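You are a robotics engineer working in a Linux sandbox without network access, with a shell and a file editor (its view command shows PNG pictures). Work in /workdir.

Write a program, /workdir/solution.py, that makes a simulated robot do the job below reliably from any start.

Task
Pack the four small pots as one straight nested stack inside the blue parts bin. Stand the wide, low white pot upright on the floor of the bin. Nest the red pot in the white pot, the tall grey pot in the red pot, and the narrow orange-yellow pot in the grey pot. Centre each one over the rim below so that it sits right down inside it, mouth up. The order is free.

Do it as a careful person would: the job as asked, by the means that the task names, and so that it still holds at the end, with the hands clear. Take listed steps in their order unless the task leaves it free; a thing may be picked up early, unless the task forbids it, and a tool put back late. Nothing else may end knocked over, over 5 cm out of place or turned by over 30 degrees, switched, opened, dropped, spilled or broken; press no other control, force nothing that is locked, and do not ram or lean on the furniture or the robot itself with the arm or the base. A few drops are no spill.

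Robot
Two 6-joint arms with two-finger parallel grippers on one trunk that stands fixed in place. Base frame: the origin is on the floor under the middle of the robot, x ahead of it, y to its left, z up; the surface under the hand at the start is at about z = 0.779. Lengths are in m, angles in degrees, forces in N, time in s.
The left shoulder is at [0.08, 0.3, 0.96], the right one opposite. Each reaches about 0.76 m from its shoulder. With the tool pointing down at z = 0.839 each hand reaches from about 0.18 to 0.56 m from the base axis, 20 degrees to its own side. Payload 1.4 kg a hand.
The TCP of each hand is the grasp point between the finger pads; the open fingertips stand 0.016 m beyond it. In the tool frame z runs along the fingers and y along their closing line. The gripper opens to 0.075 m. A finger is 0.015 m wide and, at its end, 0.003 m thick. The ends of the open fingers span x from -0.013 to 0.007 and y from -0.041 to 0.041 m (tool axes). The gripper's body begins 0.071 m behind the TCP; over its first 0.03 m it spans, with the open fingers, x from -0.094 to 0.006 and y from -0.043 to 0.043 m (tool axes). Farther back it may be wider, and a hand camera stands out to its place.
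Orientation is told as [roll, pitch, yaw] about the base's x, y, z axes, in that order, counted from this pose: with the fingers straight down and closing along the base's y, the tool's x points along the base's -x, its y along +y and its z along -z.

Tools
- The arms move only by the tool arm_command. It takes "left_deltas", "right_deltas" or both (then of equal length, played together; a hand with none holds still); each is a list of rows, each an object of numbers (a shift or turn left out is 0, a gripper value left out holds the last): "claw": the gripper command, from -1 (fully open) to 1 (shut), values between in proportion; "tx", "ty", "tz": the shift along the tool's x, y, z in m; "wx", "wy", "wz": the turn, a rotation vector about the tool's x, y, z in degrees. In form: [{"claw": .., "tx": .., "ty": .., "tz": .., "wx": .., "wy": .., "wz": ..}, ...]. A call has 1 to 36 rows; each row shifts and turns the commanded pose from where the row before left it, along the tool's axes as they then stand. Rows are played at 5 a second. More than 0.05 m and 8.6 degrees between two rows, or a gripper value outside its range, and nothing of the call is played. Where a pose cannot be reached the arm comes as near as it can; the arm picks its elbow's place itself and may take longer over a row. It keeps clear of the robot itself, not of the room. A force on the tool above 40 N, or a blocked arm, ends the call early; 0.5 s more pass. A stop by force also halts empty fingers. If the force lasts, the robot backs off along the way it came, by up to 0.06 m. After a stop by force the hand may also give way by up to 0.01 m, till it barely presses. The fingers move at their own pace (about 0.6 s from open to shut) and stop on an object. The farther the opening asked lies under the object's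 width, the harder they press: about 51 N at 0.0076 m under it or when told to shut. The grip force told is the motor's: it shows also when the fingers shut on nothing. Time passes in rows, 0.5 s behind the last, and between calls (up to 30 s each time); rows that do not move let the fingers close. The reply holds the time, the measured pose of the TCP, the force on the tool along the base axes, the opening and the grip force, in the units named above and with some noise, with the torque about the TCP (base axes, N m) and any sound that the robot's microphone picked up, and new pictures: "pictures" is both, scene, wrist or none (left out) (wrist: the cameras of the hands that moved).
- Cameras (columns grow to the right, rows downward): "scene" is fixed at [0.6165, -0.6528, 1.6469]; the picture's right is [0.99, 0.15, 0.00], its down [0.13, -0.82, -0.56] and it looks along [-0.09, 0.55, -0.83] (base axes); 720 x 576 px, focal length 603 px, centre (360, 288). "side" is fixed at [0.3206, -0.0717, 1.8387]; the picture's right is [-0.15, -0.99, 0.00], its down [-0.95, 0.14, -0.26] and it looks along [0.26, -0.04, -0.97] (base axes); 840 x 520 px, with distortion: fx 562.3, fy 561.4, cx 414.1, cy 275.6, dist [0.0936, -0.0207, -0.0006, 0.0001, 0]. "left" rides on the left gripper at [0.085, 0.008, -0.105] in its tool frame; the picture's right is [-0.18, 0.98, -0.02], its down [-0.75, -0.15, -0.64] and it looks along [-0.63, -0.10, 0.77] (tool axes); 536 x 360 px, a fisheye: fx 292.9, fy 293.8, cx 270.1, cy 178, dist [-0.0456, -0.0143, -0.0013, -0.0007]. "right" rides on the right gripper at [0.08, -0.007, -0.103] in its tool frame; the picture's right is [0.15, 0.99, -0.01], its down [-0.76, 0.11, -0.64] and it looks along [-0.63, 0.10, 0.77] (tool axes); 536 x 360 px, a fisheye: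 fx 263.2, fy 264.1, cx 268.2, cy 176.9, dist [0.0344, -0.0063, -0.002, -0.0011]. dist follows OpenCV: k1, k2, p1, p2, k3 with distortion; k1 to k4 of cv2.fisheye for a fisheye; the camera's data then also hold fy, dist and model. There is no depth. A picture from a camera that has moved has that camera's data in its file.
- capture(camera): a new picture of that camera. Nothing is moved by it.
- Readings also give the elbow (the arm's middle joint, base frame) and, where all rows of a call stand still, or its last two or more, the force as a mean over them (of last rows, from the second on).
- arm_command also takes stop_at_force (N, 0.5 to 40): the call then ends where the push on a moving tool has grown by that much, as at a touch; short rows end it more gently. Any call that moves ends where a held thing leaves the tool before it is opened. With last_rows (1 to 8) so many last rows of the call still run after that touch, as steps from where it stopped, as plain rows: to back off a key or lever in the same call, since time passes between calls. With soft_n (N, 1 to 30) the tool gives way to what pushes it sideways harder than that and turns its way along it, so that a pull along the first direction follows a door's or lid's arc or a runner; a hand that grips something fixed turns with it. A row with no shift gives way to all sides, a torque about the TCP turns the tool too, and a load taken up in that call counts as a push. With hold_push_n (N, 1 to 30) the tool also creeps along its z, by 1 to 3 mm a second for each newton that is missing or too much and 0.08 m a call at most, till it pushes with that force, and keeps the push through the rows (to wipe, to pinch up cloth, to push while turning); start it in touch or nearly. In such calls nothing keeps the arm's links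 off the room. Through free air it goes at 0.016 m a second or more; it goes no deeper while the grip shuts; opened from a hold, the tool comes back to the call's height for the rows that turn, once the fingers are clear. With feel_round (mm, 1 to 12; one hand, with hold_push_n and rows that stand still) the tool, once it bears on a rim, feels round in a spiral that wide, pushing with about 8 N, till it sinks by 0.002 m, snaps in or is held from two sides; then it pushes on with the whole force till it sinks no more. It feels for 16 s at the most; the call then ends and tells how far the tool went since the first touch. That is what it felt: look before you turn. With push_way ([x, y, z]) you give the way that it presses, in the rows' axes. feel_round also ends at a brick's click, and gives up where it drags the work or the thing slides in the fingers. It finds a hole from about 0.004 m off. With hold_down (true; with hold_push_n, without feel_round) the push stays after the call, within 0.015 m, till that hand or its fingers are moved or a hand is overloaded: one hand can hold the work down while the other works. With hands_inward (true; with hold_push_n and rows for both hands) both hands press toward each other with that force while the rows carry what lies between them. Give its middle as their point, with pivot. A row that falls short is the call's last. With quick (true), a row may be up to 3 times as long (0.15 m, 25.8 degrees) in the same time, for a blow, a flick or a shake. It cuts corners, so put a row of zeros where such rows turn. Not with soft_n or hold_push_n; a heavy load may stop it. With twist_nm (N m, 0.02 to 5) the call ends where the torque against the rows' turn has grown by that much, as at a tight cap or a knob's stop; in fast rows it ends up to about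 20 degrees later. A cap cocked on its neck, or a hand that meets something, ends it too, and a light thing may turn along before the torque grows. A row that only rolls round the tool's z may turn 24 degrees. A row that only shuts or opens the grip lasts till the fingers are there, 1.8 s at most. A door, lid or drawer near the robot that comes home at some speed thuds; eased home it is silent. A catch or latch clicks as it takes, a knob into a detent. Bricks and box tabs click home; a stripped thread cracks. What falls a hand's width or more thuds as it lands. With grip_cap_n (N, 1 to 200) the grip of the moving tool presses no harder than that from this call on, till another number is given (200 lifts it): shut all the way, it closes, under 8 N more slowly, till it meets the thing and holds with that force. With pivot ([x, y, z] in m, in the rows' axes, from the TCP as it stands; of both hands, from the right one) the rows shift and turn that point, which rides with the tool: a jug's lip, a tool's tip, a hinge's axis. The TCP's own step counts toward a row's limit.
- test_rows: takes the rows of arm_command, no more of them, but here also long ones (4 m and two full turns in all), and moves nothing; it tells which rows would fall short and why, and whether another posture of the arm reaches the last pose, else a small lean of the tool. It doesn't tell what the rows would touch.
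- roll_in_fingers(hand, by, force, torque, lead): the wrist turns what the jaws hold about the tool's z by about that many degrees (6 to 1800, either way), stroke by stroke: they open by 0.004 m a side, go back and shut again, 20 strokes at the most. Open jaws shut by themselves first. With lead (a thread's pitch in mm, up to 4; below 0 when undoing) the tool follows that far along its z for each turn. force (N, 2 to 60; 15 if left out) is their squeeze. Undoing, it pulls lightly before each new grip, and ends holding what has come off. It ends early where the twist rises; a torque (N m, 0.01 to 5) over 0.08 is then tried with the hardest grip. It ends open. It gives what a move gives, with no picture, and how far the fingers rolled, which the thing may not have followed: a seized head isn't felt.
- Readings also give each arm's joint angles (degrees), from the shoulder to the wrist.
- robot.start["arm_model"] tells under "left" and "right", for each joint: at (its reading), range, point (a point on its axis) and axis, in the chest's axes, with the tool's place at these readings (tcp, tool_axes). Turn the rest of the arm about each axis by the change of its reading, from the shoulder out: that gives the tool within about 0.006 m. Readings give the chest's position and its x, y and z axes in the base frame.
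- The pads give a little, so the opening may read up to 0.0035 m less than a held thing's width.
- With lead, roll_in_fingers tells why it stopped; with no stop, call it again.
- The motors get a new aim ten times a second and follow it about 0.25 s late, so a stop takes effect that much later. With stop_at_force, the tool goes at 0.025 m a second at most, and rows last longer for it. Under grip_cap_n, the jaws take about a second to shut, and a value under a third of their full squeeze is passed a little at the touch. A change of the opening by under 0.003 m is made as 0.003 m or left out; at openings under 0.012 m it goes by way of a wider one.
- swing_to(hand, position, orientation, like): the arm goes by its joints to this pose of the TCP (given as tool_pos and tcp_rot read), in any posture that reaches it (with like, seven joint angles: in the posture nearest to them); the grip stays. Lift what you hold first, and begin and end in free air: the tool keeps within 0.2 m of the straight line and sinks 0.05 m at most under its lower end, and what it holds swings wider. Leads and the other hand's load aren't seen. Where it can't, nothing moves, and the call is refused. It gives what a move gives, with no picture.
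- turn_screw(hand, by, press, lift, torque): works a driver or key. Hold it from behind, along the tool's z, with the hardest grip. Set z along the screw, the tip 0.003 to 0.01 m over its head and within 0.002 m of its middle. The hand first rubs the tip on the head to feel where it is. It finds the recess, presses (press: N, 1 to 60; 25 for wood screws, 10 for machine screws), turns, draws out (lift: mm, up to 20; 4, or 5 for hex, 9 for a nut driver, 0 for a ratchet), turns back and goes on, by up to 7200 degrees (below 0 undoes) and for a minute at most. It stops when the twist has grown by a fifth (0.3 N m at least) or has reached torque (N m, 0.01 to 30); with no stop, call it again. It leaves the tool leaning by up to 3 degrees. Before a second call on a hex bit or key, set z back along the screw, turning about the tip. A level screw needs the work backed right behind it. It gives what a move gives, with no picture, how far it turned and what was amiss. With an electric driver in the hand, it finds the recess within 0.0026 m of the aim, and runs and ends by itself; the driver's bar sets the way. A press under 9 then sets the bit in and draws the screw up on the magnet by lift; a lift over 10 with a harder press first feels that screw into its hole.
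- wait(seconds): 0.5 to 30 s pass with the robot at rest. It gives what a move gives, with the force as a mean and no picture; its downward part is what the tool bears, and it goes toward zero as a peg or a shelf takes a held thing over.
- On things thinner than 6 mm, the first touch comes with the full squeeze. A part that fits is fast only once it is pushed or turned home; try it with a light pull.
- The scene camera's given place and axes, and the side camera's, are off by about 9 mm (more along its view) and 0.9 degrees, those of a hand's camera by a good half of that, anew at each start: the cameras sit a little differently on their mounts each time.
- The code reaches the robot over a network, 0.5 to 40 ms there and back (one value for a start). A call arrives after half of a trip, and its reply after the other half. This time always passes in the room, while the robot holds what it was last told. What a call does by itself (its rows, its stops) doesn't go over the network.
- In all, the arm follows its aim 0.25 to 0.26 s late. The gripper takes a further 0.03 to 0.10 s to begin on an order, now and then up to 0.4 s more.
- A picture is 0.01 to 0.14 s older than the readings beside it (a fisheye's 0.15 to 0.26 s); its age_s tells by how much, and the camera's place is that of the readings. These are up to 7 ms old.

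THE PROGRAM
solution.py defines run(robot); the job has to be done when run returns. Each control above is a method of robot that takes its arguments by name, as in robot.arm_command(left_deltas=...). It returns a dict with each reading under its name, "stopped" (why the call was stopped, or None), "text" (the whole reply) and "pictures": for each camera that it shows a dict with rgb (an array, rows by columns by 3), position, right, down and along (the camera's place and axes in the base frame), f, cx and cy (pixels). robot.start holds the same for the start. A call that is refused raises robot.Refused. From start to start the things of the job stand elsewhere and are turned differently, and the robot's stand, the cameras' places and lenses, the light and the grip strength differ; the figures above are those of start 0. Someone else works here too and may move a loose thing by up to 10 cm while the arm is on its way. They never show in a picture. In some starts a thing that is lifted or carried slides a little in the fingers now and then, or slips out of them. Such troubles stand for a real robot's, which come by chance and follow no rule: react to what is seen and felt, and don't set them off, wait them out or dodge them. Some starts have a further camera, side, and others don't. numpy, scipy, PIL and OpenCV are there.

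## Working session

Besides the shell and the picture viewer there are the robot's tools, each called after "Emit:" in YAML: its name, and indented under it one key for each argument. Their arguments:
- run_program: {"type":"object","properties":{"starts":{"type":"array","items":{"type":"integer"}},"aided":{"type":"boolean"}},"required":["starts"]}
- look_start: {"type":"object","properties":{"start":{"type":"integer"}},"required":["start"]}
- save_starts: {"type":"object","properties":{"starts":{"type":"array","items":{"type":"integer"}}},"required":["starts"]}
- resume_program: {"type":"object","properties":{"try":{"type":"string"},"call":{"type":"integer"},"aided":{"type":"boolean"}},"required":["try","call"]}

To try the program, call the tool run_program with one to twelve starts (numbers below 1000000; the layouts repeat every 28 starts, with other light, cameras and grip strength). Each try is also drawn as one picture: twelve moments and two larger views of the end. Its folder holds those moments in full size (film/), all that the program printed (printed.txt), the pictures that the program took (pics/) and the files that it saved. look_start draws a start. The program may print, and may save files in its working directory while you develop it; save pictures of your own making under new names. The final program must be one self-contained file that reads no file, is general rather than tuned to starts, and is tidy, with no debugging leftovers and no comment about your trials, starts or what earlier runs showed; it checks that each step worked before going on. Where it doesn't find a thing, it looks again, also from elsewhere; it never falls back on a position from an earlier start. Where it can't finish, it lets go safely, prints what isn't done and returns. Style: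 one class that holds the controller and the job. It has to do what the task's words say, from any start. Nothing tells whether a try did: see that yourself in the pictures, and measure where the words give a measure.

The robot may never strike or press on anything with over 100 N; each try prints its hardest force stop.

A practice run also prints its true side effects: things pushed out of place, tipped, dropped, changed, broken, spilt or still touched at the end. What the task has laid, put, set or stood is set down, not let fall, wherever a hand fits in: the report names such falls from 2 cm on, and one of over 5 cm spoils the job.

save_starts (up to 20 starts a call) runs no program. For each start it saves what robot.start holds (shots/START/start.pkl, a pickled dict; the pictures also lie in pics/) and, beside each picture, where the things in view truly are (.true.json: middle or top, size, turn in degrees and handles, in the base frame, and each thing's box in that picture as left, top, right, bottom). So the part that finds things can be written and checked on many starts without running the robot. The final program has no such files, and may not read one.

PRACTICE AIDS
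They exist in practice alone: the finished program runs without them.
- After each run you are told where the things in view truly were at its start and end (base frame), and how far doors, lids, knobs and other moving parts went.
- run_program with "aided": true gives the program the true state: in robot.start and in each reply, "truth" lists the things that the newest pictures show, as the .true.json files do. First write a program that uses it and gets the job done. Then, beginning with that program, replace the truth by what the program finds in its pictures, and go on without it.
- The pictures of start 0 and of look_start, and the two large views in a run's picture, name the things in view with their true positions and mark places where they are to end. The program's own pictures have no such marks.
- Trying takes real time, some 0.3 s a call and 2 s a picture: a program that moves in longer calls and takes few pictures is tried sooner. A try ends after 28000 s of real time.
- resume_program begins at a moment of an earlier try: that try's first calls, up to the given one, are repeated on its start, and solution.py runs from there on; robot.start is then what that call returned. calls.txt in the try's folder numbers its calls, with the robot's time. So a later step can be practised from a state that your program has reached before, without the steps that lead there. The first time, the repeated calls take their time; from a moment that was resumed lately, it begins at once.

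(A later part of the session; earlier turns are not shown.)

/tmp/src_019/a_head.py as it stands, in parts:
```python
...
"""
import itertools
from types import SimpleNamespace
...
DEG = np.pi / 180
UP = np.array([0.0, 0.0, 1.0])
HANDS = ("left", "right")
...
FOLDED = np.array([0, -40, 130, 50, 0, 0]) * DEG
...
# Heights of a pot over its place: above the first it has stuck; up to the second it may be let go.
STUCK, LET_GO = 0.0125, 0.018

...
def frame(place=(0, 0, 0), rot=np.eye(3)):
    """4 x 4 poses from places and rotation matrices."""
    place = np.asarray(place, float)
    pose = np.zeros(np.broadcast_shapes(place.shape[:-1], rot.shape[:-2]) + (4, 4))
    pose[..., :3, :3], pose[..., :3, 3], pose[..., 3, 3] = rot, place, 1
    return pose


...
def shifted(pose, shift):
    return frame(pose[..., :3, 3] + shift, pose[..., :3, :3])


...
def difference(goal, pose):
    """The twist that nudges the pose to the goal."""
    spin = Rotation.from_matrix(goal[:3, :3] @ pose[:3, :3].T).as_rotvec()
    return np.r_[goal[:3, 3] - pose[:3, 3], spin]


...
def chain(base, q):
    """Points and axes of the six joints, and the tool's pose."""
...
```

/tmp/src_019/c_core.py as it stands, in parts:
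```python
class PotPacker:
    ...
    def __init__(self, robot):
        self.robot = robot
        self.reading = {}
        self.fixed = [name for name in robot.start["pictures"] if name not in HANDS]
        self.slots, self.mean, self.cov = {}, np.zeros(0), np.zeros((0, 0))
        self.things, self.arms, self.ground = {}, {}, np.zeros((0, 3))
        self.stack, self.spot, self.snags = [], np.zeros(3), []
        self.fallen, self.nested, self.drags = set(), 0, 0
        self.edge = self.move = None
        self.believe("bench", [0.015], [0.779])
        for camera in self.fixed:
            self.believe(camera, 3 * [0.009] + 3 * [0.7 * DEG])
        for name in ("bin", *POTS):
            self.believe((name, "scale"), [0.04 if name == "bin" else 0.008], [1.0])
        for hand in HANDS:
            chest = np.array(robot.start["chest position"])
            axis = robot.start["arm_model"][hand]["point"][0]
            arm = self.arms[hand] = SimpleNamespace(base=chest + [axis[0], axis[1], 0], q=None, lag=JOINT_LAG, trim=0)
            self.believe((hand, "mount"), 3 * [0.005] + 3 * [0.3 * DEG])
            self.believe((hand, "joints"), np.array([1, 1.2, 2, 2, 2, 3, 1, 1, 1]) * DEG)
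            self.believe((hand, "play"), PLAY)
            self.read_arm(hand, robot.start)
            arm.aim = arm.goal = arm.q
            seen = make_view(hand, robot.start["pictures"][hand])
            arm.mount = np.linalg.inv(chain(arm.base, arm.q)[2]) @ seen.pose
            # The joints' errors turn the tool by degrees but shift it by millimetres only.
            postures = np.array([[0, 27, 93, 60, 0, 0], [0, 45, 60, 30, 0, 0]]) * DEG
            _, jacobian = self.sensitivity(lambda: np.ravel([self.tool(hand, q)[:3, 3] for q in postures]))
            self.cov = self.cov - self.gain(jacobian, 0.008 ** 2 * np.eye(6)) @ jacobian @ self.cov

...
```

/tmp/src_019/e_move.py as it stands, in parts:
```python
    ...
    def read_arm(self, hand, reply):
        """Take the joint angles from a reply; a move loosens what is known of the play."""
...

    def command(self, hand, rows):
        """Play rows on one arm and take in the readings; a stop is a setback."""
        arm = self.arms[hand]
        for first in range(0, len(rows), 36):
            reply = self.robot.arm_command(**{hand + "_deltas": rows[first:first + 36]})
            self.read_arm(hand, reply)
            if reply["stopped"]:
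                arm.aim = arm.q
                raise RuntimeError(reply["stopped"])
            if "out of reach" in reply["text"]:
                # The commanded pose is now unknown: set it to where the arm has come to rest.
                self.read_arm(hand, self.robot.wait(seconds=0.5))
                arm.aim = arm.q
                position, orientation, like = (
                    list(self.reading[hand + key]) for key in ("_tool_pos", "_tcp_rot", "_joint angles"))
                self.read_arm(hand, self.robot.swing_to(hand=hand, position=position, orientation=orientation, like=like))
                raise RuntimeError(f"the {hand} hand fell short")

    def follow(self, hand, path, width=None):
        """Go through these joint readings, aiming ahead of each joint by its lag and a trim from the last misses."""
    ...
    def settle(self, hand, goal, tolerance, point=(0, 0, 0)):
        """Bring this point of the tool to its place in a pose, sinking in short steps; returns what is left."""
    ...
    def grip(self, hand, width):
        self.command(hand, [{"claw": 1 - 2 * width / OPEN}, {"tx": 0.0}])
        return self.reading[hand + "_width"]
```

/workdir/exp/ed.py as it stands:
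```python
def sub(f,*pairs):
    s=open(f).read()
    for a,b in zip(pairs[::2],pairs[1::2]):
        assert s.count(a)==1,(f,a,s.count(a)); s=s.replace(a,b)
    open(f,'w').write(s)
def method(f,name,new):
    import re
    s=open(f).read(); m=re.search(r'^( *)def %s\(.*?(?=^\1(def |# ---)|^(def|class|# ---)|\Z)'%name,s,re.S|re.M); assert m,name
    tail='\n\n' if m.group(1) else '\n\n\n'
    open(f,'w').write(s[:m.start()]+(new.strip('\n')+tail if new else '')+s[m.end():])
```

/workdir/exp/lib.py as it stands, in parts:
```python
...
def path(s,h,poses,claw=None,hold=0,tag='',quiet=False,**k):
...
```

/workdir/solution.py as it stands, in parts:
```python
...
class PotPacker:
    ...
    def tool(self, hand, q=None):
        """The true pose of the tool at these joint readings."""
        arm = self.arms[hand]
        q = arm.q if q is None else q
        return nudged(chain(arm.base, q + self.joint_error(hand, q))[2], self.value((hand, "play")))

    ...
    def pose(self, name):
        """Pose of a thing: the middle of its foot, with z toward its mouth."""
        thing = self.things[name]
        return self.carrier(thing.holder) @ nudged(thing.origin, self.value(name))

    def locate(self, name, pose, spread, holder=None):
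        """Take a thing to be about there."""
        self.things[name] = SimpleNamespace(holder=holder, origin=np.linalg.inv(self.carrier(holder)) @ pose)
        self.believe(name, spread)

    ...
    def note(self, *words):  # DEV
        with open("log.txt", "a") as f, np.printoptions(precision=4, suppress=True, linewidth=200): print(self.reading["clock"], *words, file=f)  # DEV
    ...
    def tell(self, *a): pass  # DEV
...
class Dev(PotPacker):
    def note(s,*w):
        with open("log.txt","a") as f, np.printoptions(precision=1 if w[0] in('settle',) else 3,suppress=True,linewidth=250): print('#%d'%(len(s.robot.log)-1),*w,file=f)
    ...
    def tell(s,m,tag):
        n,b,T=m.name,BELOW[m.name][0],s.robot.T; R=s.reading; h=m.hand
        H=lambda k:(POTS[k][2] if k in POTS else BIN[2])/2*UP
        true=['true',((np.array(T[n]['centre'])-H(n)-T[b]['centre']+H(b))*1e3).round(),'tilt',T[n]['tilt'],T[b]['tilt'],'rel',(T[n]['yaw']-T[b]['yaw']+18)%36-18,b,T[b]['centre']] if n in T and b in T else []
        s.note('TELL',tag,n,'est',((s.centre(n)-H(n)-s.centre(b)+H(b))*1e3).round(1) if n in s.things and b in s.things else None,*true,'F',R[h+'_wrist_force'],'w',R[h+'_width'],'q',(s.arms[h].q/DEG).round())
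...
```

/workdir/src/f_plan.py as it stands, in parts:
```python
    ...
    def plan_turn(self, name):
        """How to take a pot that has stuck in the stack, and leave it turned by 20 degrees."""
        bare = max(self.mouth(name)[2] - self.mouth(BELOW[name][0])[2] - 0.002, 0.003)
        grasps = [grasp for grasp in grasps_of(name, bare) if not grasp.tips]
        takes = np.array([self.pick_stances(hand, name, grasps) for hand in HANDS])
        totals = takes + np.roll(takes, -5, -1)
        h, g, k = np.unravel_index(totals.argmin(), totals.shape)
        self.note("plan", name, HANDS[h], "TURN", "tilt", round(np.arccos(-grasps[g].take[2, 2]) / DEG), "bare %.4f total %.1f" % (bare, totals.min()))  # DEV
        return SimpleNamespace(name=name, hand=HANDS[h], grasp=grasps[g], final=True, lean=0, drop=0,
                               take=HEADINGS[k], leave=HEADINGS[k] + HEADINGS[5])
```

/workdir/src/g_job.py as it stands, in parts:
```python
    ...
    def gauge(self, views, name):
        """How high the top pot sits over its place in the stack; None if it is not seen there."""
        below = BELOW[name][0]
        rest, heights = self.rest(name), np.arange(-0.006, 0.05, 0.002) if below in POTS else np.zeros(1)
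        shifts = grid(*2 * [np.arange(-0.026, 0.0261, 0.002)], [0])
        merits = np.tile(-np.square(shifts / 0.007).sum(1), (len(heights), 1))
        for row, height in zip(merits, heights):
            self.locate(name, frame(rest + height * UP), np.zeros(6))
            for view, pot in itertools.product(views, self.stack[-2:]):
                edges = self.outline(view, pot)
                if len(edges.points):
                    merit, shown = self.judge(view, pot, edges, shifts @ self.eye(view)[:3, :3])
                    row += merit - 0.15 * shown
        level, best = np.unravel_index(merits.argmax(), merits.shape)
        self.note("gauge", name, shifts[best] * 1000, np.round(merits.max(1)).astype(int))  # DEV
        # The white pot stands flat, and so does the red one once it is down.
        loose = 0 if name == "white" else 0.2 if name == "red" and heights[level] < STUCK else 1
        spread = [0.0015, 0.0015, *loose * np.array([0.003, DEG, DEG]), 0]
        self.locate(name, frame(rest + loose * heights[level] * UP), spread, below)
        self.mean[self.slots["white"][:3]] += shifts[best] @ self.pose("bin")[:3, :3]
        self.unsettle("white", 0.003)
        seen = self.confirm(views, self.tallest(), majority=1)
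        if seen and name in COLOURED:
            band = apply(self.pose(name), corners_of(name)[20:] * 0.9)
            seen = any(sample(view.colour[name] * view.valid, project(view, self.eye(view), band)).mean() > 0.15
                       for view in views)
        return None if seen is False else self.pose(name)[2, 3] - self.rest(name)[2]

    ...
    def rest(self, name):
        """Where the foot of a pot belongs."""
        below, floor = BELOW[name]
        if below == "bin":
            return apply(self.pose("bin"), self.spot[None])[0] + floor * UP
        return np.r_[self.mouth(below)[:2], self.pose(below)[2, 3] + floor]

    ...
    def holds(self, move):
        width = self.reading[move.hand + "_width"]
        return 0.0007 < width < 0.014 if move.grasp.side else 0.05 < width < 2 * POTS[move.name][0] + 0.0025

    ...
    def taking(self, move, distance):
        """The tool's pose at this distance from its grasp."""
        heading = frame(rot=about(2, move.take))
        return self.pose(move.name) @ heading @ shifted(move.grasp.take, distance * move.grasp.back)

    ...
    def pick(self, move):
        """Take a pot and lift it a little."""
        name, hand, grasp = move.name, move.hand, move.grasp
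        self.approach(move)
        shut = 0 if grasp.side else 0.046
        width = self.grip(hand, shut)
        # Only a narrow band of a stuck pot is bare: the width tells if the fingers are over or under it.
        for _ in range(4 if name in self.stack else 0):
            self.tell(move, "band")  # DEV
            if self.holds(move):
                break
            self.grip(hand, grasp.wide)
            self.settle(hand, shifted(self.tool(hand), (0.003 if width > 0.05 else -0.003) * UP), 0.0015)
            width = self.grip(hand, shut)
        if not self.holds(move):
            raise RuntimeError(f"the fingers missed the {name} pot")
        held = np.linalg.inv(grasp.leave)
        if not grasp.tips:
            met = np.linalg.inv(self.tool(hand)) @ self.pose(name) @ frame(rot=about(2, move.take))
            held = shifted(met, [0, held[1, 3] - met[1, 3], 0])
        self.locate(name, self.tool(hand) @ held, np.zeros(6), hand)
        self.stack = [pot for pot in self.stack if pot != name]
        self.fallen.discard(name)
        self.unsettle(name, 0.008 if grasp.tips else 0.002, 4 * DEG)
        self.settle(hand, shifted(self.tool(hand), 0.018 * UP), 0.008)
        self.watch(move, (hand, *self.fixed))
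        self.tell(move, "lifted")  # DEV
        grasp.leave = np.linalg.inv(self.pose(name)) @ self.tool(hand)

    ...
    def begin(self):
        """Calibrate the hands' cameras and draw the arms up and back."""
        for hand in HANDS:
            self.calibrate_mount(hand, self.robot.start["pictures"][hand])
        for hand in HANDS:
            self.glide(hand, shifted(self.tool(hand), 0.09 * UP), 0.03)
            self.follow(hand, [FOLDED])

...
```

```bash
cd /workdir && export OMP_NUM_THREADS=1 && python3 - <<'E'
import sys; sys.path[:0]=['exp']
from ed import *
f='src/g_job.py'
sub(f,'''        merits = np.tile(-np.square(shifts / 0.007).sum(1), (len(heights), 1))
        for row, height in zip(merits, heights):
            self.locate(name, frame(rest + height * UP), np.zeros(6))
            for view, pot in itertools.product(views, self.stack[-2:]):
''','''        merits, surprise = np.zeros((len(heights), len(views), len(shifts))), np.square(shifts / 0.007).sum(1)
        for rows, height in zip(merits, heights):
            self.locate(name, frame(rest + height * UP), np.zeros(6))
            for (row, view), pot in itertools.product(zip(rows, views), self.stack[-2:]):
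''','''        level, best = np.unravel_index(merits.argmax(), merits.shape)
        self.note("gauge", name, shifts[best] * 1000, np.round(merits.max(1)).astype(int))  # DEV
''','''        # For the height, each camera may be a little off in its own way.
        lenient = ndimage.maximum_filter(merits.reshape(-1, 27, 27), (1, 5, 5)).reshape(merits.shape)
        level = (lenient.sum(1) - surprise).max(1).argmax()
        best = (merits[level].sum(0) - surprise).argmax()
        self.note("gauge", name, shifts[best] * 1000, np.round((lenient.sum(1) - surprise).max(1)).astype(int))  # DEV
''','np.arange(-0.026, 0.0261, 0.002)','np.linspace(-0.026, 0.026, 27)',
'''return None if seen is False else self.pose(name)[2, 3] - self.rest(name)[2]''','return None if seen is False else heights[level]',
'''        width = self.grip(hand, shut)
        # Only a narrow band of a stuck pot is bare: the width tells if the fingers are over or under it.
        for _ in range(4 if name in self.stack else 0):
            self.tell(move, "band")  # DEV
            if self.holds(move):
                break
            self.grip(hand, grasp.wide)
            self.settle(hand, shifted(self.tool(hand), (0.003 if width > 0.05 else -0.003) * UP), 0.0015)
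            width = self.grip(hand, shut)
''','''        width = self.grip(hand, shut)
        # Only a narrow band of a stuck pot is bare: too wide a grip has caught the pot around it.
        for rise in (0.0025, 0.005, 0.0075, 0.01) if name in self.stack else ():
            self.tell(move, "band")  # DEV
            if self.holds(move) or width < 0.05:
                break
            self.grip(hand, grasp.wide)
            self.settle(hand, self.taking(move, rise), 0.0015)
            width = self.grip(hand, shut)
''')
sub('src/f_plan.py','[2] - 0.002, 0.003)','[2], 0.008)')
sub('src/a_head.py','STUCK, LET_GO = 0.0125,','STUCK, LET_GO = 0.011,')
method('src/e_move.py','command','''
    def command(self, hand, rows):
        """Play rows on one arm and take in the readings; a call that ends early is a setback."""
        for first in range(0, len(rows), 36):
            reply = self.robot.arm_command(**{hand + "_deltas": rows[first:first + 36]})
            self.read_arm(hand, reply)
            if reply["stopped"] or "out of reach" in reply["text"]:
                for side in HANDS:
                    self.anchor(side)
                raise RuntimeError(reply["stopped"] or f"the {hand} hand fell short")

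    def anchor(self, hand):
        """Set an arm's commanded pose, which an early end leaves unknown, to where the arm has come to rest."""
        self.read_arm(hand, self.robot.wait(seconds=0.5))
        self.arms[hand].aim = self.arms[hand].q
        position, orientation, like = (list(self.reading[hand + key]) for key in ("_tool_pos", "_tcp_rot", "_joint angles"))
        self.read_arm(hand, self.robot.swing_to(hand=hand, position=position, orientation=orientation, like=like))
''')
E
sh build.sh; cat >> solution.py <<'E'


def experiment(s):
    s.begin()
    def probe(tag):
        for h in HANDS:
            E=[]; sg=1 if h=='left' else -1
            for q in ([-10*sg,20,60,40,0,90],[0,25,55,45,5,80],[-15*sg,15,65,35,-5,95],[-5*sg,22,50,50,0,85]):
                s.follow(h,[np.array(q)*DEG]); a=s.arms[h]
                E.append(difference(chain(a.base,a.q)[2],chain(a.base,a.aim)[2])*([1e3]*3+[1/DEG]*3))
            s.follow(h,[FOLDED]); s.note('PROBE',tag,h,np.mean(E,0).round(1))
    probe('start')
    for i in range(4):
        h=HANDS[i%2]
        r=s.robot.arm_command(**{h+'_deltas':[{'tz':0.005}]*10},stop_at_force=0.5); s.read_arm(h,r); s.note('PROBE stop',h,r['stopped'])
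        if i<1: s.arms[h].aim=s.arms[h].q
        else:
            for side in HANDS: s.anchor(side)
        probe('after')
Dev.run=experiment
E
```

```text
(no output)
```

Emit:
run_program:
  starts: [24,16,15]
  aided: true

```text
start 24: the program ran to its end; ended at 149 s after 70 calls; force stops 0; side effects: none; picture: runs/021_start24/film.png
truly, at the start (base frame, m): oil pot middle [0.588, 0.357, 0.813], turned -10.0 degrees; tote top [0.578, 0.019, 0.791], turned -95.0 degrees; spare pot middle [0.521, -0.165, 0.823], turned -130.0 degrees; brush jar middle [0.752, -0.093, 0.843], turned 101.0 degrees; resin pot middle [0.815, 0.155, 0.828], turned -76.0 degrees; parts bin middle [0.578, 0.019, 0.847], turned -95.0 degrees
truly, at the end (base frame, m): oil pot middle [0.588, 0.357, 0.813], turned -10.0 degrees; tote top [0.578, 0.019, 0.791], turned -95.0 degrees; spare pot middle [0.521, -0.165, 0.823], turned -130.0 degrees; brush jar middle [0.752, -0.093, 0.843], turned 101.0 degrees; resin pot middle [0.815, 0.155, 0.828], turned -76.0 degrees

start 16: the program ran to its end; ended at 147 s after 70 calls; force stops 0; side effects: none; picture: runs/021_start16/film.png
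truly, at the start (base frame, m): oil pot middle [0.689, 0.126, 0.807], turned 43.0 degrees; tote top [0.622, -0.168, 0.786], turned 59.0 degrees; spare pot middle [0.527, -0.392, 0.817], turned -127.0 degrees; brush jar middle [0.664, -0.335, 0.837], turned 40.0 degrees; resin pot middle [0.808, 0.108, 0.822], turned 50.0 degrees; parts bin middle [0.622, -0.168, 0.838], turned 59.0 degrees
truly, at the end (base frame, m): oil pot middle [0.689, 0.126, 0.807], turned 43.0 degrees; tote top [0.622, -0.168, 0.786], turned 59.0 degrees; spare pot middle [0.527, -0.392, 0.817], turned -127.0 degrees; brush jar middle [0.664, -0.335, 0.837], turned 40.0 degrees; resin pot middle [0.808, 0.108, 0.822], turned 50.0 degrees; parts bin middle [0.622, -0.168, 0.838], turned 59.0 degrees

start 15: the program ran to its end; ended at 149 s after 70 calls; force stops 0; side effects: none; picture: runs/021_start15/film.png
truly, at the start (base frame, m): oil pot middle [0.506, 0.245, 0.811], turned -137.0 degrees; tote top [0.724, 0.061, 0.79], turned 81.0 degrees; spare pot middle [0.599, -0.136, 0.821], turned 37.0 degrees; brush jar middle [0.773, -0.256, 0.841], turned 112.0 degrees; resin pot middle [0.679, 0.294, 0.826], turned 12.0 degrees; parts bin middle [0.724, 0.061, 0.845], turned 81.0 degrees
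truly, at the end (base frame, m): oil pot middle [0.506, 0.245, 0.811], turned -137.0 degrees; tote top [0.724, 0.061, 0.79], turned 81.0 degrees; spare pot middle [0.599, -0.136, 0.821], turned 37.0 degrees; brush jar middle [0.773, -0.256, 0.841], turned 112.0 degrees; resin pot middle [0.679, 0.294, 0.826], turned 12.0 degrees
```

```bash
cd /workdir && grep PROBE runs/021_*/log.txt | cut -c1-200
```

```text
runs/021_start15/log.txt:#9 PROBE start left [-0.7  0.8  0.3  0.2  0.   0.1]
runs/021_start15/log.txt:#14 PROBE start right [-0.9  0.3  1.2 -0.1 -0.2  0. ]
runs/021_start15/log.txt:#15 PROBE stop left stopped in row 2 (left hand): the force on the tool changed by as much as was asked; the commanded pose now lies on the row's line, as far along as the too
runs/021_start15/log.txt:#20 PROBE after left [-0.4  2.   3.1 -0.1 -0.2  0.3]
runs/021_start15/log.txt:#25 PROBE after right [ 1.3  0.4  0.9  0.3 -0.2 -0.1]
runs/021_start15/log.txt:#26 PROBE stop right stopped in row 2 (right hand): the force on the tool changed by as much as was asked; the commanded pose now lies on the row's line, as far along as the t
runs/021_start15/log.txt:#35 PROBE after left [-1.   0.1  1.5  0.1 -0.1 -0. ]
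runs/021_start15/log.txt:#40 PROBE after right [-0.   0.9 -0.9 -0.1  0.1 -0. ]
runs/021_start15/log.txt:#41 PROBE stop left stopped in row 2 (left hand): the force on the tool changed by as much as was asked; the commanded pose now lies on the row's line, as far along as the too
runs/021_start15/log.txt:#50 PROBE after left [-0.6  1.1  0.9  0.2 -0.1  0. ]
runs/021_start15/log.txt:#55 PROBE after right [-0.9  0.1  0.7 -0.  -0.1 -0. ]
runs/021_start15/log.txt:#56 PROBE stop right stopped in row 1 (right hand): the force on the tool changed by as much as was asked; the commanded pose now lies on the row's line, as far along as the t
runs/021_start15/log.txt:#65 PROBE after left [-0.7  0.9 -0.4  0.1  0.1  0. ]
runs/021_start15/log.txt:#70 PROBE after right [-0.8  0.5  0.8 -0.1 -0.   0. ]
runs/021_start16/log.txt:#9 PROBE start left [-0.3  0.1  0.1  0.1 -0.2  0. ]
runs/021_start16/log.txt:#14 PROBE start right [-0.4  0.2  1.8 -0.  -0.3 -0. ]
runs/021_start16/log.txt:#15 PROBE stop left stopped in row 2 (left hand): the force on the tool changed by as much as was asked; the commanded pose now lies on the row's line, as far along as the too
runs/021_start16/log.txt:#20 PROBE after left [-1.7  2.   5.4  0.1 -0.4  0.2]
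runs/021_start16/log.txt:#25 PROBE after right [ 0.8 -0.7  0.2  0.2  0.3 -0.2]
runs/021_start16/log.txt:#26 PROBE stop right stopped in row 2 (right hand): the force on the tool changed by as much as was asked; the commanded pose now lies on the row's line, as far along as the t
runs/021_start16/log.txt:#35 PROBE after left [-1.   0.1  0.7  0.1  0.   0.1]
runs/021_start16/log.txt:#40 PROBE after right [ 0.1 -0.4  1.3  0.  -0.3 -0.1]
runs/021_start16/log.txt:#41 PROBE stop left stopped in row 2 (left hand): the force on the tool changed by as much as was asked; the commanded pose now lies on the row's line, as far along as the too
runs/021_start16/log.txt:#50 PROBE after left [-0.3  0.3  0.6  0.2  0.   0. ]
runs/021_start16/log.txt:#55 PROBE after right [-0.4  0.6  1.9 -0.  -0.3 -0. ]
runs/021_start16/log.txt:#56 PROBE stop right stopped in row 2 (right hand): the force on the tool changed by as much as was asked; the commanded pose now lies on the row's line, as far along as the t
runs/021_start16/log.txt:#65 PROBE after left [ 0.3  0.1  0.5  0.1 -0.1  0.1]
runs/021_start16/log.txt:#70 PROBE after right [ 0.4  0.8  1.8 -0.1 -0.2  0. ]
runs/021_start24/log.txt:#9 PROBE start left [-0.9  0.3  0.6  0.1 -0.1 -0. ]
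runs/021_start24/log.txt:#14 PROBE start right [ 0.1 -0.3  0.  -0.1 -0.1 -0.1]
runs/021_start24/log.txt:#15 PROBE stop left stopped in row 2 (left hand): the force on the tool changed by as much as was asked; the commanded pose now lies on the row's line, as far along as the too
runs/021_start24/log.txt:#20 PROBE after left [-0.4  0.5  0.1  0.2  0.4  0.2]
runs/021_start24/log.txt:#25 PROBE after right [ 0.3 -2.   1.5  0.3  0.1 -0.3]
runs/021_start24/log.txt:#26 PROBE stop right stopped in row 2 (right hand): the force on the tool changed by as much as was asked; the commanded pose now lies on the row's line, as far along as the t
runs/021_start24/log.txt:#35 PROBE after left [-0.1 -1.4 -0.6  0.1  0.   0.1]
runs/021_start24/log.txt:#40 PROBE after right [-0.5  1.2  0.7 -0.1 -0.   0. ]
runs/021_start24/log.txt:#41 PROBE stop left stopped in row 2 (left hand): the force on the tool changed by as much as was asked; the commanded pose now lies on the row's line, as far along as the too
runs/021_start24/log.txt:#50 PROBE after left [-1.2 -0.5  1.   0.1 -0.1  0. ]
runs/021_start24/log.txt:#55 PROBE after right [-0.5 -1.1 -0.7  0.  -0.1  0. ]
runs/021_start24/log.txt:#56 PROBE stop right stopped in row 2 (right hand): the force on the tool changed by as much as was asked; the commanded pose now lies on the row's line, as far along as the t
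runs/021_start24/log.txt:#65 PROBE after left [ 0.5  0.4  0.2  0.2 -0.  -0. ]
runs/021_start24/log.txt:#70 PROBE after right [-0.5  0.   1.4 -0.  -0.2  0.1]
```

```bash
cd /workdir && export OMP_NUM_THREADS=1 && python3 - <<'E'
import sys; sys.path[:0]=['exp']
from ed import *
f='src/e_move.py'
sub(f,'''                for side in HANDS:
                    self.anchor(side)
''','''                self.adrift = set(HANDS)
''','''        arm = self.arms[hand]
        path = np.vstack([arm.q, np.clip''','''        if hand in self.adrift:
            self.anchor(hand)
        arm = self.arms[hand]
        path = np.vstack([arm.q, np.clip''')
method(f,'anchor','''
    def anchor(self, hand):
        """Set an arm's commanded pose, which any early end leaves unknown, to where the arm has come to rest."""
        self.read_arm(hand, self.robot.wait(seconds=0.5))
        self.arms[hand].aim = self.arms[hand].q
        place, angles, like = (list(self.reading[hand + key]) for key in ("_tool_pos", "_tcp_rot", "_joint angles"))
        with contextlib.suppress(self.robot.Refused):
            self.read_arm(hand, self.robot.swing_to(hand=hand, position=place, orientation=angles, like=like))
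            self.adrift.remove(hand)
''')
sub('src/a_head.py','import itertools','import contextlib\nimport itertools')
sub('src/c_core.py','self.fallen, self.nested, self.drags = set(), 0, 0','self.adrift, self.fallen, self.nested, self.drags = set(), set(), 0, 0')
E
cat > exp/x_stuck.py <<'E'


_enter,_turn=Dev.enter,Dev.plan_turn
def enter(s,m):
    if m.name=='orange':
        T=s.robot.T; R=s.pose('orange'); now=np.arctan2(R[1,0],R[0,0])
        rel=T['orange']['yaw']+(m.leave-now)/DEG-T['grey']['yaw']
        m.leave+=min(((t-rel+18)%36-18 for t in(14,18,22)),key=abs)*DEG
    _enter(s,m)
def plan_turn(s,n):
    m=_turn(s,n); s.turns=getattr(s,'turns',0)+1
    if s.turns<4: m.leave=m.take
    return m
Dev.enter,Dev.plan_turn=enter,plan_turn
E
sh build.sh 1; cat exp/x_stuck.py >> solution.py
```

```text
(no output)
```

Emit:
run_program:
  starts: [98,24,26,89,90,91,92,93,94,95,99,104]
  aided: true

```text
start 98: the program ran to its end; ended at 322 s after 223 calls; force stops 0; side effects: none; picture: runs/022_start98/film.png
truly, at the start (base frame, m): oil pot middle [0.793, 0.059, 0.796], turned 107.0 degrees; tote top [0.586, -0.007, 0.774], turned -103.0 degrees; spare pot middle [0.457, -0.269, 0.806], turned 31.0 degrees; brush jar middle [0.54, -0.358, 0.826], turned -11.0 degrees; resin pot middle [0.712, -0.146, 0.811], turned 101.0 degrees; parts bin middle [0.586, -0.007, 0.829], turned -103.0 degrees
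truly, at the end (base frame, m): oil pot middle [0.569, -0.011, 0.8], turned 115.0 degrees; tote top [0.587, -0.007, 0.775], turned -103.0 degrees; spare pot middle [0.569, -0.011, 0.814], turned 65.0 degrees; brush jar middle [0.572, -0.011, 0.855], turned 28.0 degrees; resin pot middle [0.572, -0.011, 0.861], turned 99.0 degrees; parts bin middle [0.587, -0.007, 0.829], turned -103.0 degrees
Setback: the fingers missed the orange pot
The four pots are nested in the bin.

start 24: the program ran to its end; ended at 907 s after 549 calls; force stops 0; side effects: none; picture: runs/022_start24/film.png
truly, at the start (base frame, m): oil pot middle [0.588, 0.357, 0.813], turned -10.0 degrees; tote top [0.578, 0.019, 0.791], turned -95.0 degrees; spare pot middle [0.521, -0.165, 0.823], turned -130.0 degrees; brush jar middle [0.752, -0.093, 0.843], turned 101.0 degrees; resin pot middle [0.815, 0.155, 0.828], turned -76.0 degrees; parts bin middle [0.578, 0.019, 0.847], turned -95.0 degrees
truly, at the end (base frame, m): oil pot middle [0.583, -0.002, 0.817], turned -73.0 degrees; tote top [0.577, 0.02, 0.791], turned -96.0 degrees; spare pot middle [0.583, -0.002, 0.831], turned -98.0 degrees; brush jar middle [0.584, -0.001, 0.872], turned 94.0 degrees; resin pot middle [0.584, -0.001, 0.878], turned -88.0 degrees; parts bin middle [0.577, 0.02, 0.847], turned -96.0 degrees
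Setback: the white pot is no longer where it was
Setback: the white pot has slid in the fingers
Setback: the white pot has slid in the fingers
Setback: the white pot has slid in the fingers
Setback: the white pot has slid in the fingers
Setback: the white pot has slid in the fingers
Setback: the white pot has slid in the fingers
Setback: the orange pot is no longer where it was
The four pots are nested in the bin.

start 26: the program ran to its end; ended at 450 s after 294 calls; force stops 0; side effects: none; picture: runs/022_start26/film.png
truly, at the start (base frame, m): oil pot middle [0.58, 0.171, 0.812], turned 166.0 degrees; tote top [0.549, -0.166, 0.791], turned 120.0 degrees; spare pot middle [0.606, -0.535, 0.822], turned -22.0 degrees; brush jar middle [0.769, -0.289, 0.842], turned 113.0 degrees; resin pot middle [0.767, -0.017, 0.827], turned 135.0 degrees; parts bin middle [0.549, -0.166, 0.846], turned 120.0 degrees
truly, at the end (base frame, m): oil pot middle [0.565, -0.162, 0.816], turned 119.0 degrees; tote top [0.549, -0.166, 0.791], turned 120.0 degrees; spare pot middle [0.565, -0.162, 0.83], turned -15.0 degrees; brush jar middle [0.565, -0.162, 0.872], turned 82.0 degrees; resin pot middle [0.565, -0.162, 0.877], turned 153.0 degrees; parts bin middle [0.549, -0.166, 0.846], turned 120.0 degrees
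The four pots are nested in the bin.

start 89: the program ran to its end; ended at 313 s after 222 calls; force stops 0; side effects: none; picture: runs/022_start89/film.png
truly, at the start (base frame, m): oil pot middle [0.488, 0.384, 0.799], turned -9.0 degrees; tote top [0.633, 0.117, 0.777], turned 3.0 degrees; spare pot middle [0.561, -0.107, 0.809], turned -132.0 degrees; brush jar middle [0.696, -0.102, 0.829], turned -32.0 degrees; resin pot middle [0.623, 0.284, 0.814], turned -95.0 degrees
truly, at the end (base frame, m): oil pot middle [0.616, 0.104, 0.803], turned -41.0 degrees; tote top [0.633, 0.117, 0.777], turned 3.0 degrees; spare pot middle [0.616, 0.104, 0.817], turned -81.0 degrees; brush jar middle [0.613, 0.105, 0.858], turned -9.0 degrees; resin pot middle [0.613, 0.105, 0.863], turned -79.0 degrees; parts bin middle [0.633, 0.117, 0.832], turned 3.0 degrees
Setback: the red pot is no longer where it was
Setback: the fingers missed the orange pot
The four pots are nested in the bin.

start 90: the program ran to its end; ended at 244 s after 178 calls; force stops 0; side effects: none; picture: runs/022_start90/film.png
truly, at the start (base frame, m): oil pot middle [0.326, 0.573, 0.806], turned 87.0 degrees; tote top [0.496, 0.31, 0.785], turned 50.0 degrees; spare pot middle [0.715, 0.169, 0.816], turned 84.0 degrees; brush jar middle [0.684, 0.515, 0.836], turned 45.0 degrees; resin pot middle [0.402, 0.694, 0.821], turned 164.0 degrees; parts bin middle [0.496, 0.31, 0.838], turned 50.0 degrees
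truly, at the end (base frame, m): oil pot middle [0.505, 0.301, 0.81], turned 71.0 degrees; tote top [0.496, 0.31, 0.785], turned 50.0 degrees; spare pot middle [0.505, 0.301, 0.824], turned 105.0 degrees; brush jar middle [0.506, 0.302, 0.867], turned 44.0 degrees; resin pot middle [0.506, 0.302, 0.872], turned 118.0 degrees; parts bin middle [0.496, 0.31, 0.838], turned 50.0 degrees
Setback: the red pot is no longer where it was
The four pots are nested in the bin.

start 91: the program ran to its end; ended at 268 s after 171 calls; force stops 0; side effects: none; picture: runs/022_start91/film.png
truly, at the start (base frame, m): oil pot middle [0.138, 0.827, 0.801], turned 116.0 degrees; tote top [0.316, 0.492, 0.78], turned -59.0 degrees; spare pot middle [0.594, 0.337, 0.811], turned -169.0 degrees; brush jar middle [0.556, 0.561, 0.831], turned 84.0 degrees; resin pot middle [0.225, 0.767, 0.816], turned -3.0 degrees; parts bin middle [0.316, 0.492, 0.831], turned -59.0 degrees
truly, at the end (base frame, m): oil pot middle [0.301, 0.487, 0.805], turned 139.0 degrees; tote top [0.316, 0.492, 0.78], turned -59.0 degrees; spare pot middle [0.301, 0.486, 0.819], turned -98.0 degrees; brush jar middle [0.301, 0.487, 0.862], turned 101.0 degrees; resin pot middle [0.301, 0.487, 0.867], turned -43.0 degrees; parts bin middle [0.316, 0.492, 0.831], turned -59.0 degrees
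Setback: the white pot is no longer where it was
The four pots are nested in the bin.

start 92: the program ran to its end; ended at 453 s after 287 calls; force stops 0; side effects: none; picture: runs/022_start92/film.png
truly, at the start (base frame, m): oil pot middle [0.314, 0.113, 0.795], turned -21.0 degrees; tote top [0.498, -0.092, 0.774], turned -30.0 degrees; spare pot middle [0.683, -0.145, 0.805], turned 69.0 degrees; brush jar middle [0.714, 0.07, 0.825], turned 141.0 degrees; resin pot middle [0.518, 0.187, 0.81], turned -28.0 degrees; parts bin middle [0.498, -0.092, 0.826], turned -30.0 degrees
truly, at the end (base frame, m): oil pot middle [0.508, -0.074, 0.799], turned -59.0 degrees; tote top [0.5, -0.09, 0.774], turned -30.0 degrees; spare pot middle [0.508, -0.074, 0.813], turned 47.0 degrees; brush jar middle [0.509, -0.075, 0.855], turned 75.0 degrees; resin pot middle [0.51, -0.075, 0.86], turned -35.0 degrees; parts bin middle [0.5, -0.09, 0.826], turned -30.0 degrees
Setback: the white pot is no longer where it was
Setback: the right hand fell short
Setback: the right hand fell short
The four pots are nested in the bin.

start 93: the program ran to its end; ended at 371 s after 231 calls; force stops 0; side effects: oil pot was dropped, not set down; oil pot was let fall 11 cm into its place; picture: runs/022_start93/film.png
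truly, at the start (base frame, m): oil pot middle [0.662, -0.308, 0.814], turned 138.0 degrees; tote top [0.502, -0.436, 0.793], turned 102.0 degrees; spare pot middle [0.308, -0.716, 0.824], turned 123.0 degrees; brush jar middle [0.474, -0.754, 0.844], turned 123.0 degrees; resin pot middle [0.699, -0.537, 0.829], turned 150.0 degrees; parts bin middle [0.502, -0.436, 0.849], turned 102.0 degrees
truly, at the end (base frame, m): oil pot middle [0.51, -0.438, 0.818], turned 79.0 degrees; tote top [0.499, -0.437, 0.793], turned 102.0 degrees; spare pot middle [0.51, -0.438, 0.832], turned 140.0 degrees; brush jar middle [0.509, -0.438, 0.874], turned 89.0 degrees; resin pot middle [0.509, -0.437, 0.88], turned 160.0 degrees; parts bin middle [0.499, -0.437, 0.849], turned 102.0 degrees
Setback: stopped in row 11 (right hand): the held thing left the tool; the commanded pose is now the measured one
Setback: stopped in row 4 (right hand): the held thing left the tool; the commanded pose is now the measured one
Setback: stopped in row 8 (right hand): the held thing left the tool; the commanded pose is now the measured one
The four pots are nested in the bin.

start 94: the program ran to its end; ended at 443 s after 290 calls; force stops 0; side effects: none; picture: runs/022_start94/film.png
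truly, at the start (base frame, m): oil pot middle [0.475, 0.513, 0.803], turned -51.0 degrees; tote top [0.544, 0.318, 0.781], turned 97.0 degrees; spare pot middle [0.465, -0.143, 0.813], turned 2.0 degrees; brush jar middle [0.71, -0.076, 0.832], turned 43.0 degrees; resin pot middle [0.642, 0.49, 0.817], turned -167.0 degrees; parts bin middle [0.544, 0.318, 0.833], turned 97.0 degrees
truly, at the end (base frame, m): oil pot middle [0.549, 0.319, 0.806], turned -15.0 degrees; tote top [0.545, 0.318, 0.781], turned 97.0 degrees; spare pot middle [0.549, 0.319, 0.82], turned 18.0 degrees; brush jar middle [0.549, 0.319, 0.862], turned 83.0 degrees; resin pot middle [0.549, 0.319, 0.867], turned -167.0 degrees; parts bin middle [0.545, 0.318, 0.833], turned 97.0 degrees
Setback: stopped in row 5 (left hand): the held thing left the tool; the commanded pose is now the measured one
The four pots are nested in the bin.

start 95: the program ran to its end; ended at 247 s after 173 calls; force stops 0; side effects: none; picture: runs/022_start95/film.png
truly, at the start (base frame, m): oil pot middle [0.586, 0.171, 0.799], turned 146.0 degrees; tote top [0.582, -0.017, 0.777], turned -76.0 degrees; spare pot middle [0.601, -0.165, 0.809], turned -149.0 degrees; brush jar middle [0.733, -0.327, 0.828], turned -53.0 degrees; resin pot middle [0.723, 0.256, 0.813], turned 103.0 degrees; parts bin middle [0.582, -0.017, 0.832], turned -76.0 degrees
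truly, at the end (base frame, m): oil pot middle [0.566, -0.021, 0.803], turned 128.0 degrees; tote top [0.582, -0.017, 0.777], turned -76.0 degrees; spare pot middle [0.566, -0.021, 0.816], turned -144.0 degrees; brush jar middle [0.566, -0.02, 0.859], turned -12.0 degrees; resin pot middle [0.566, -0.02, 0.864], turned 63.0 degrees; parts bin middle [0.582, -0.017, 0.832], turned -76.0 degrees
Setback: the red pot is no longer where it was
The four pots are nested in the bin.

start 99: the program ran to its end; ended at 370 s after 270 calls; force stops 0; side effects: none; picture: runs/022_start99/film.png
truly, at the start (base frame, m): oil pot middle [0.506, 0.245, 0.811], turned -137.0 degrees; tote top [0.724, 0.061, 0.79], turned 81.0 degrees; spare pot middle [0.599, -0.136, 0.821], turned 37.0 degrees; brush jar middle [0.773, -0.256, 0.841], turned 112.0 degrees; resin pot middle [0.679, 0.294, 0.826], turned 12.0 degrees; parts bin middle [0.724, 0.061, 0.845], turned 81.0 degrees
truly, at the end (base frame, m): oil pot middle [0.702, 0.06, 0.815], turned -152.0 degrees; tote top [0.725, 0.061, 0.79], turned 81.0 degrees; spare pot middle [0.702, 0.06, 0.829], turned 50.0 degrees; brush jar middle [0.703, 0.061, 0.871], turned 139.0 degrees; resin pot middle [0.703, 0.061, 0.876], turned 29.0 degrees
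The four pots are nested in the bin.

start 104: the program ran to its end; ended at 324 s after 235 calls; force stops 0; side effects: oil pot was let fall 3 cm into its place; picture: runs/022_start104/film.png
truly, at the start (base frame, m): oil pot middle [0.563, 0.282, 0.81], turned -160.0 degrees; tote top [0.747, 0.054, 0.789], turned 20.0 degrees; spare pot middle [0.612, -0.303, 0.82], turned -126.0 degrees; brush jar middle [0.683, -0.153, 0.84], turned -178.0 degrees; resin pot middle [0.748, 0.259, 0.825], turned 110.0 degrees
truly, at the end (base frame, m): oil pot middle [0.734, 0.043, 0.814], turned -173.0 degrees; tote top [0.746, 0.054, 0.789], turned 20.0 degrees; spare pot middle [0.734, 0.043, 0.828], turned -77.0 degrees; brush jar middle [0.733, 0.043, 0.871], turned -136.0 degrees; resin pot middle [0.733, 0.043, 0.876], turned 118.0 degrees
Setback: the fingers missed the orange pot
The four pots are nested in the bin.
```

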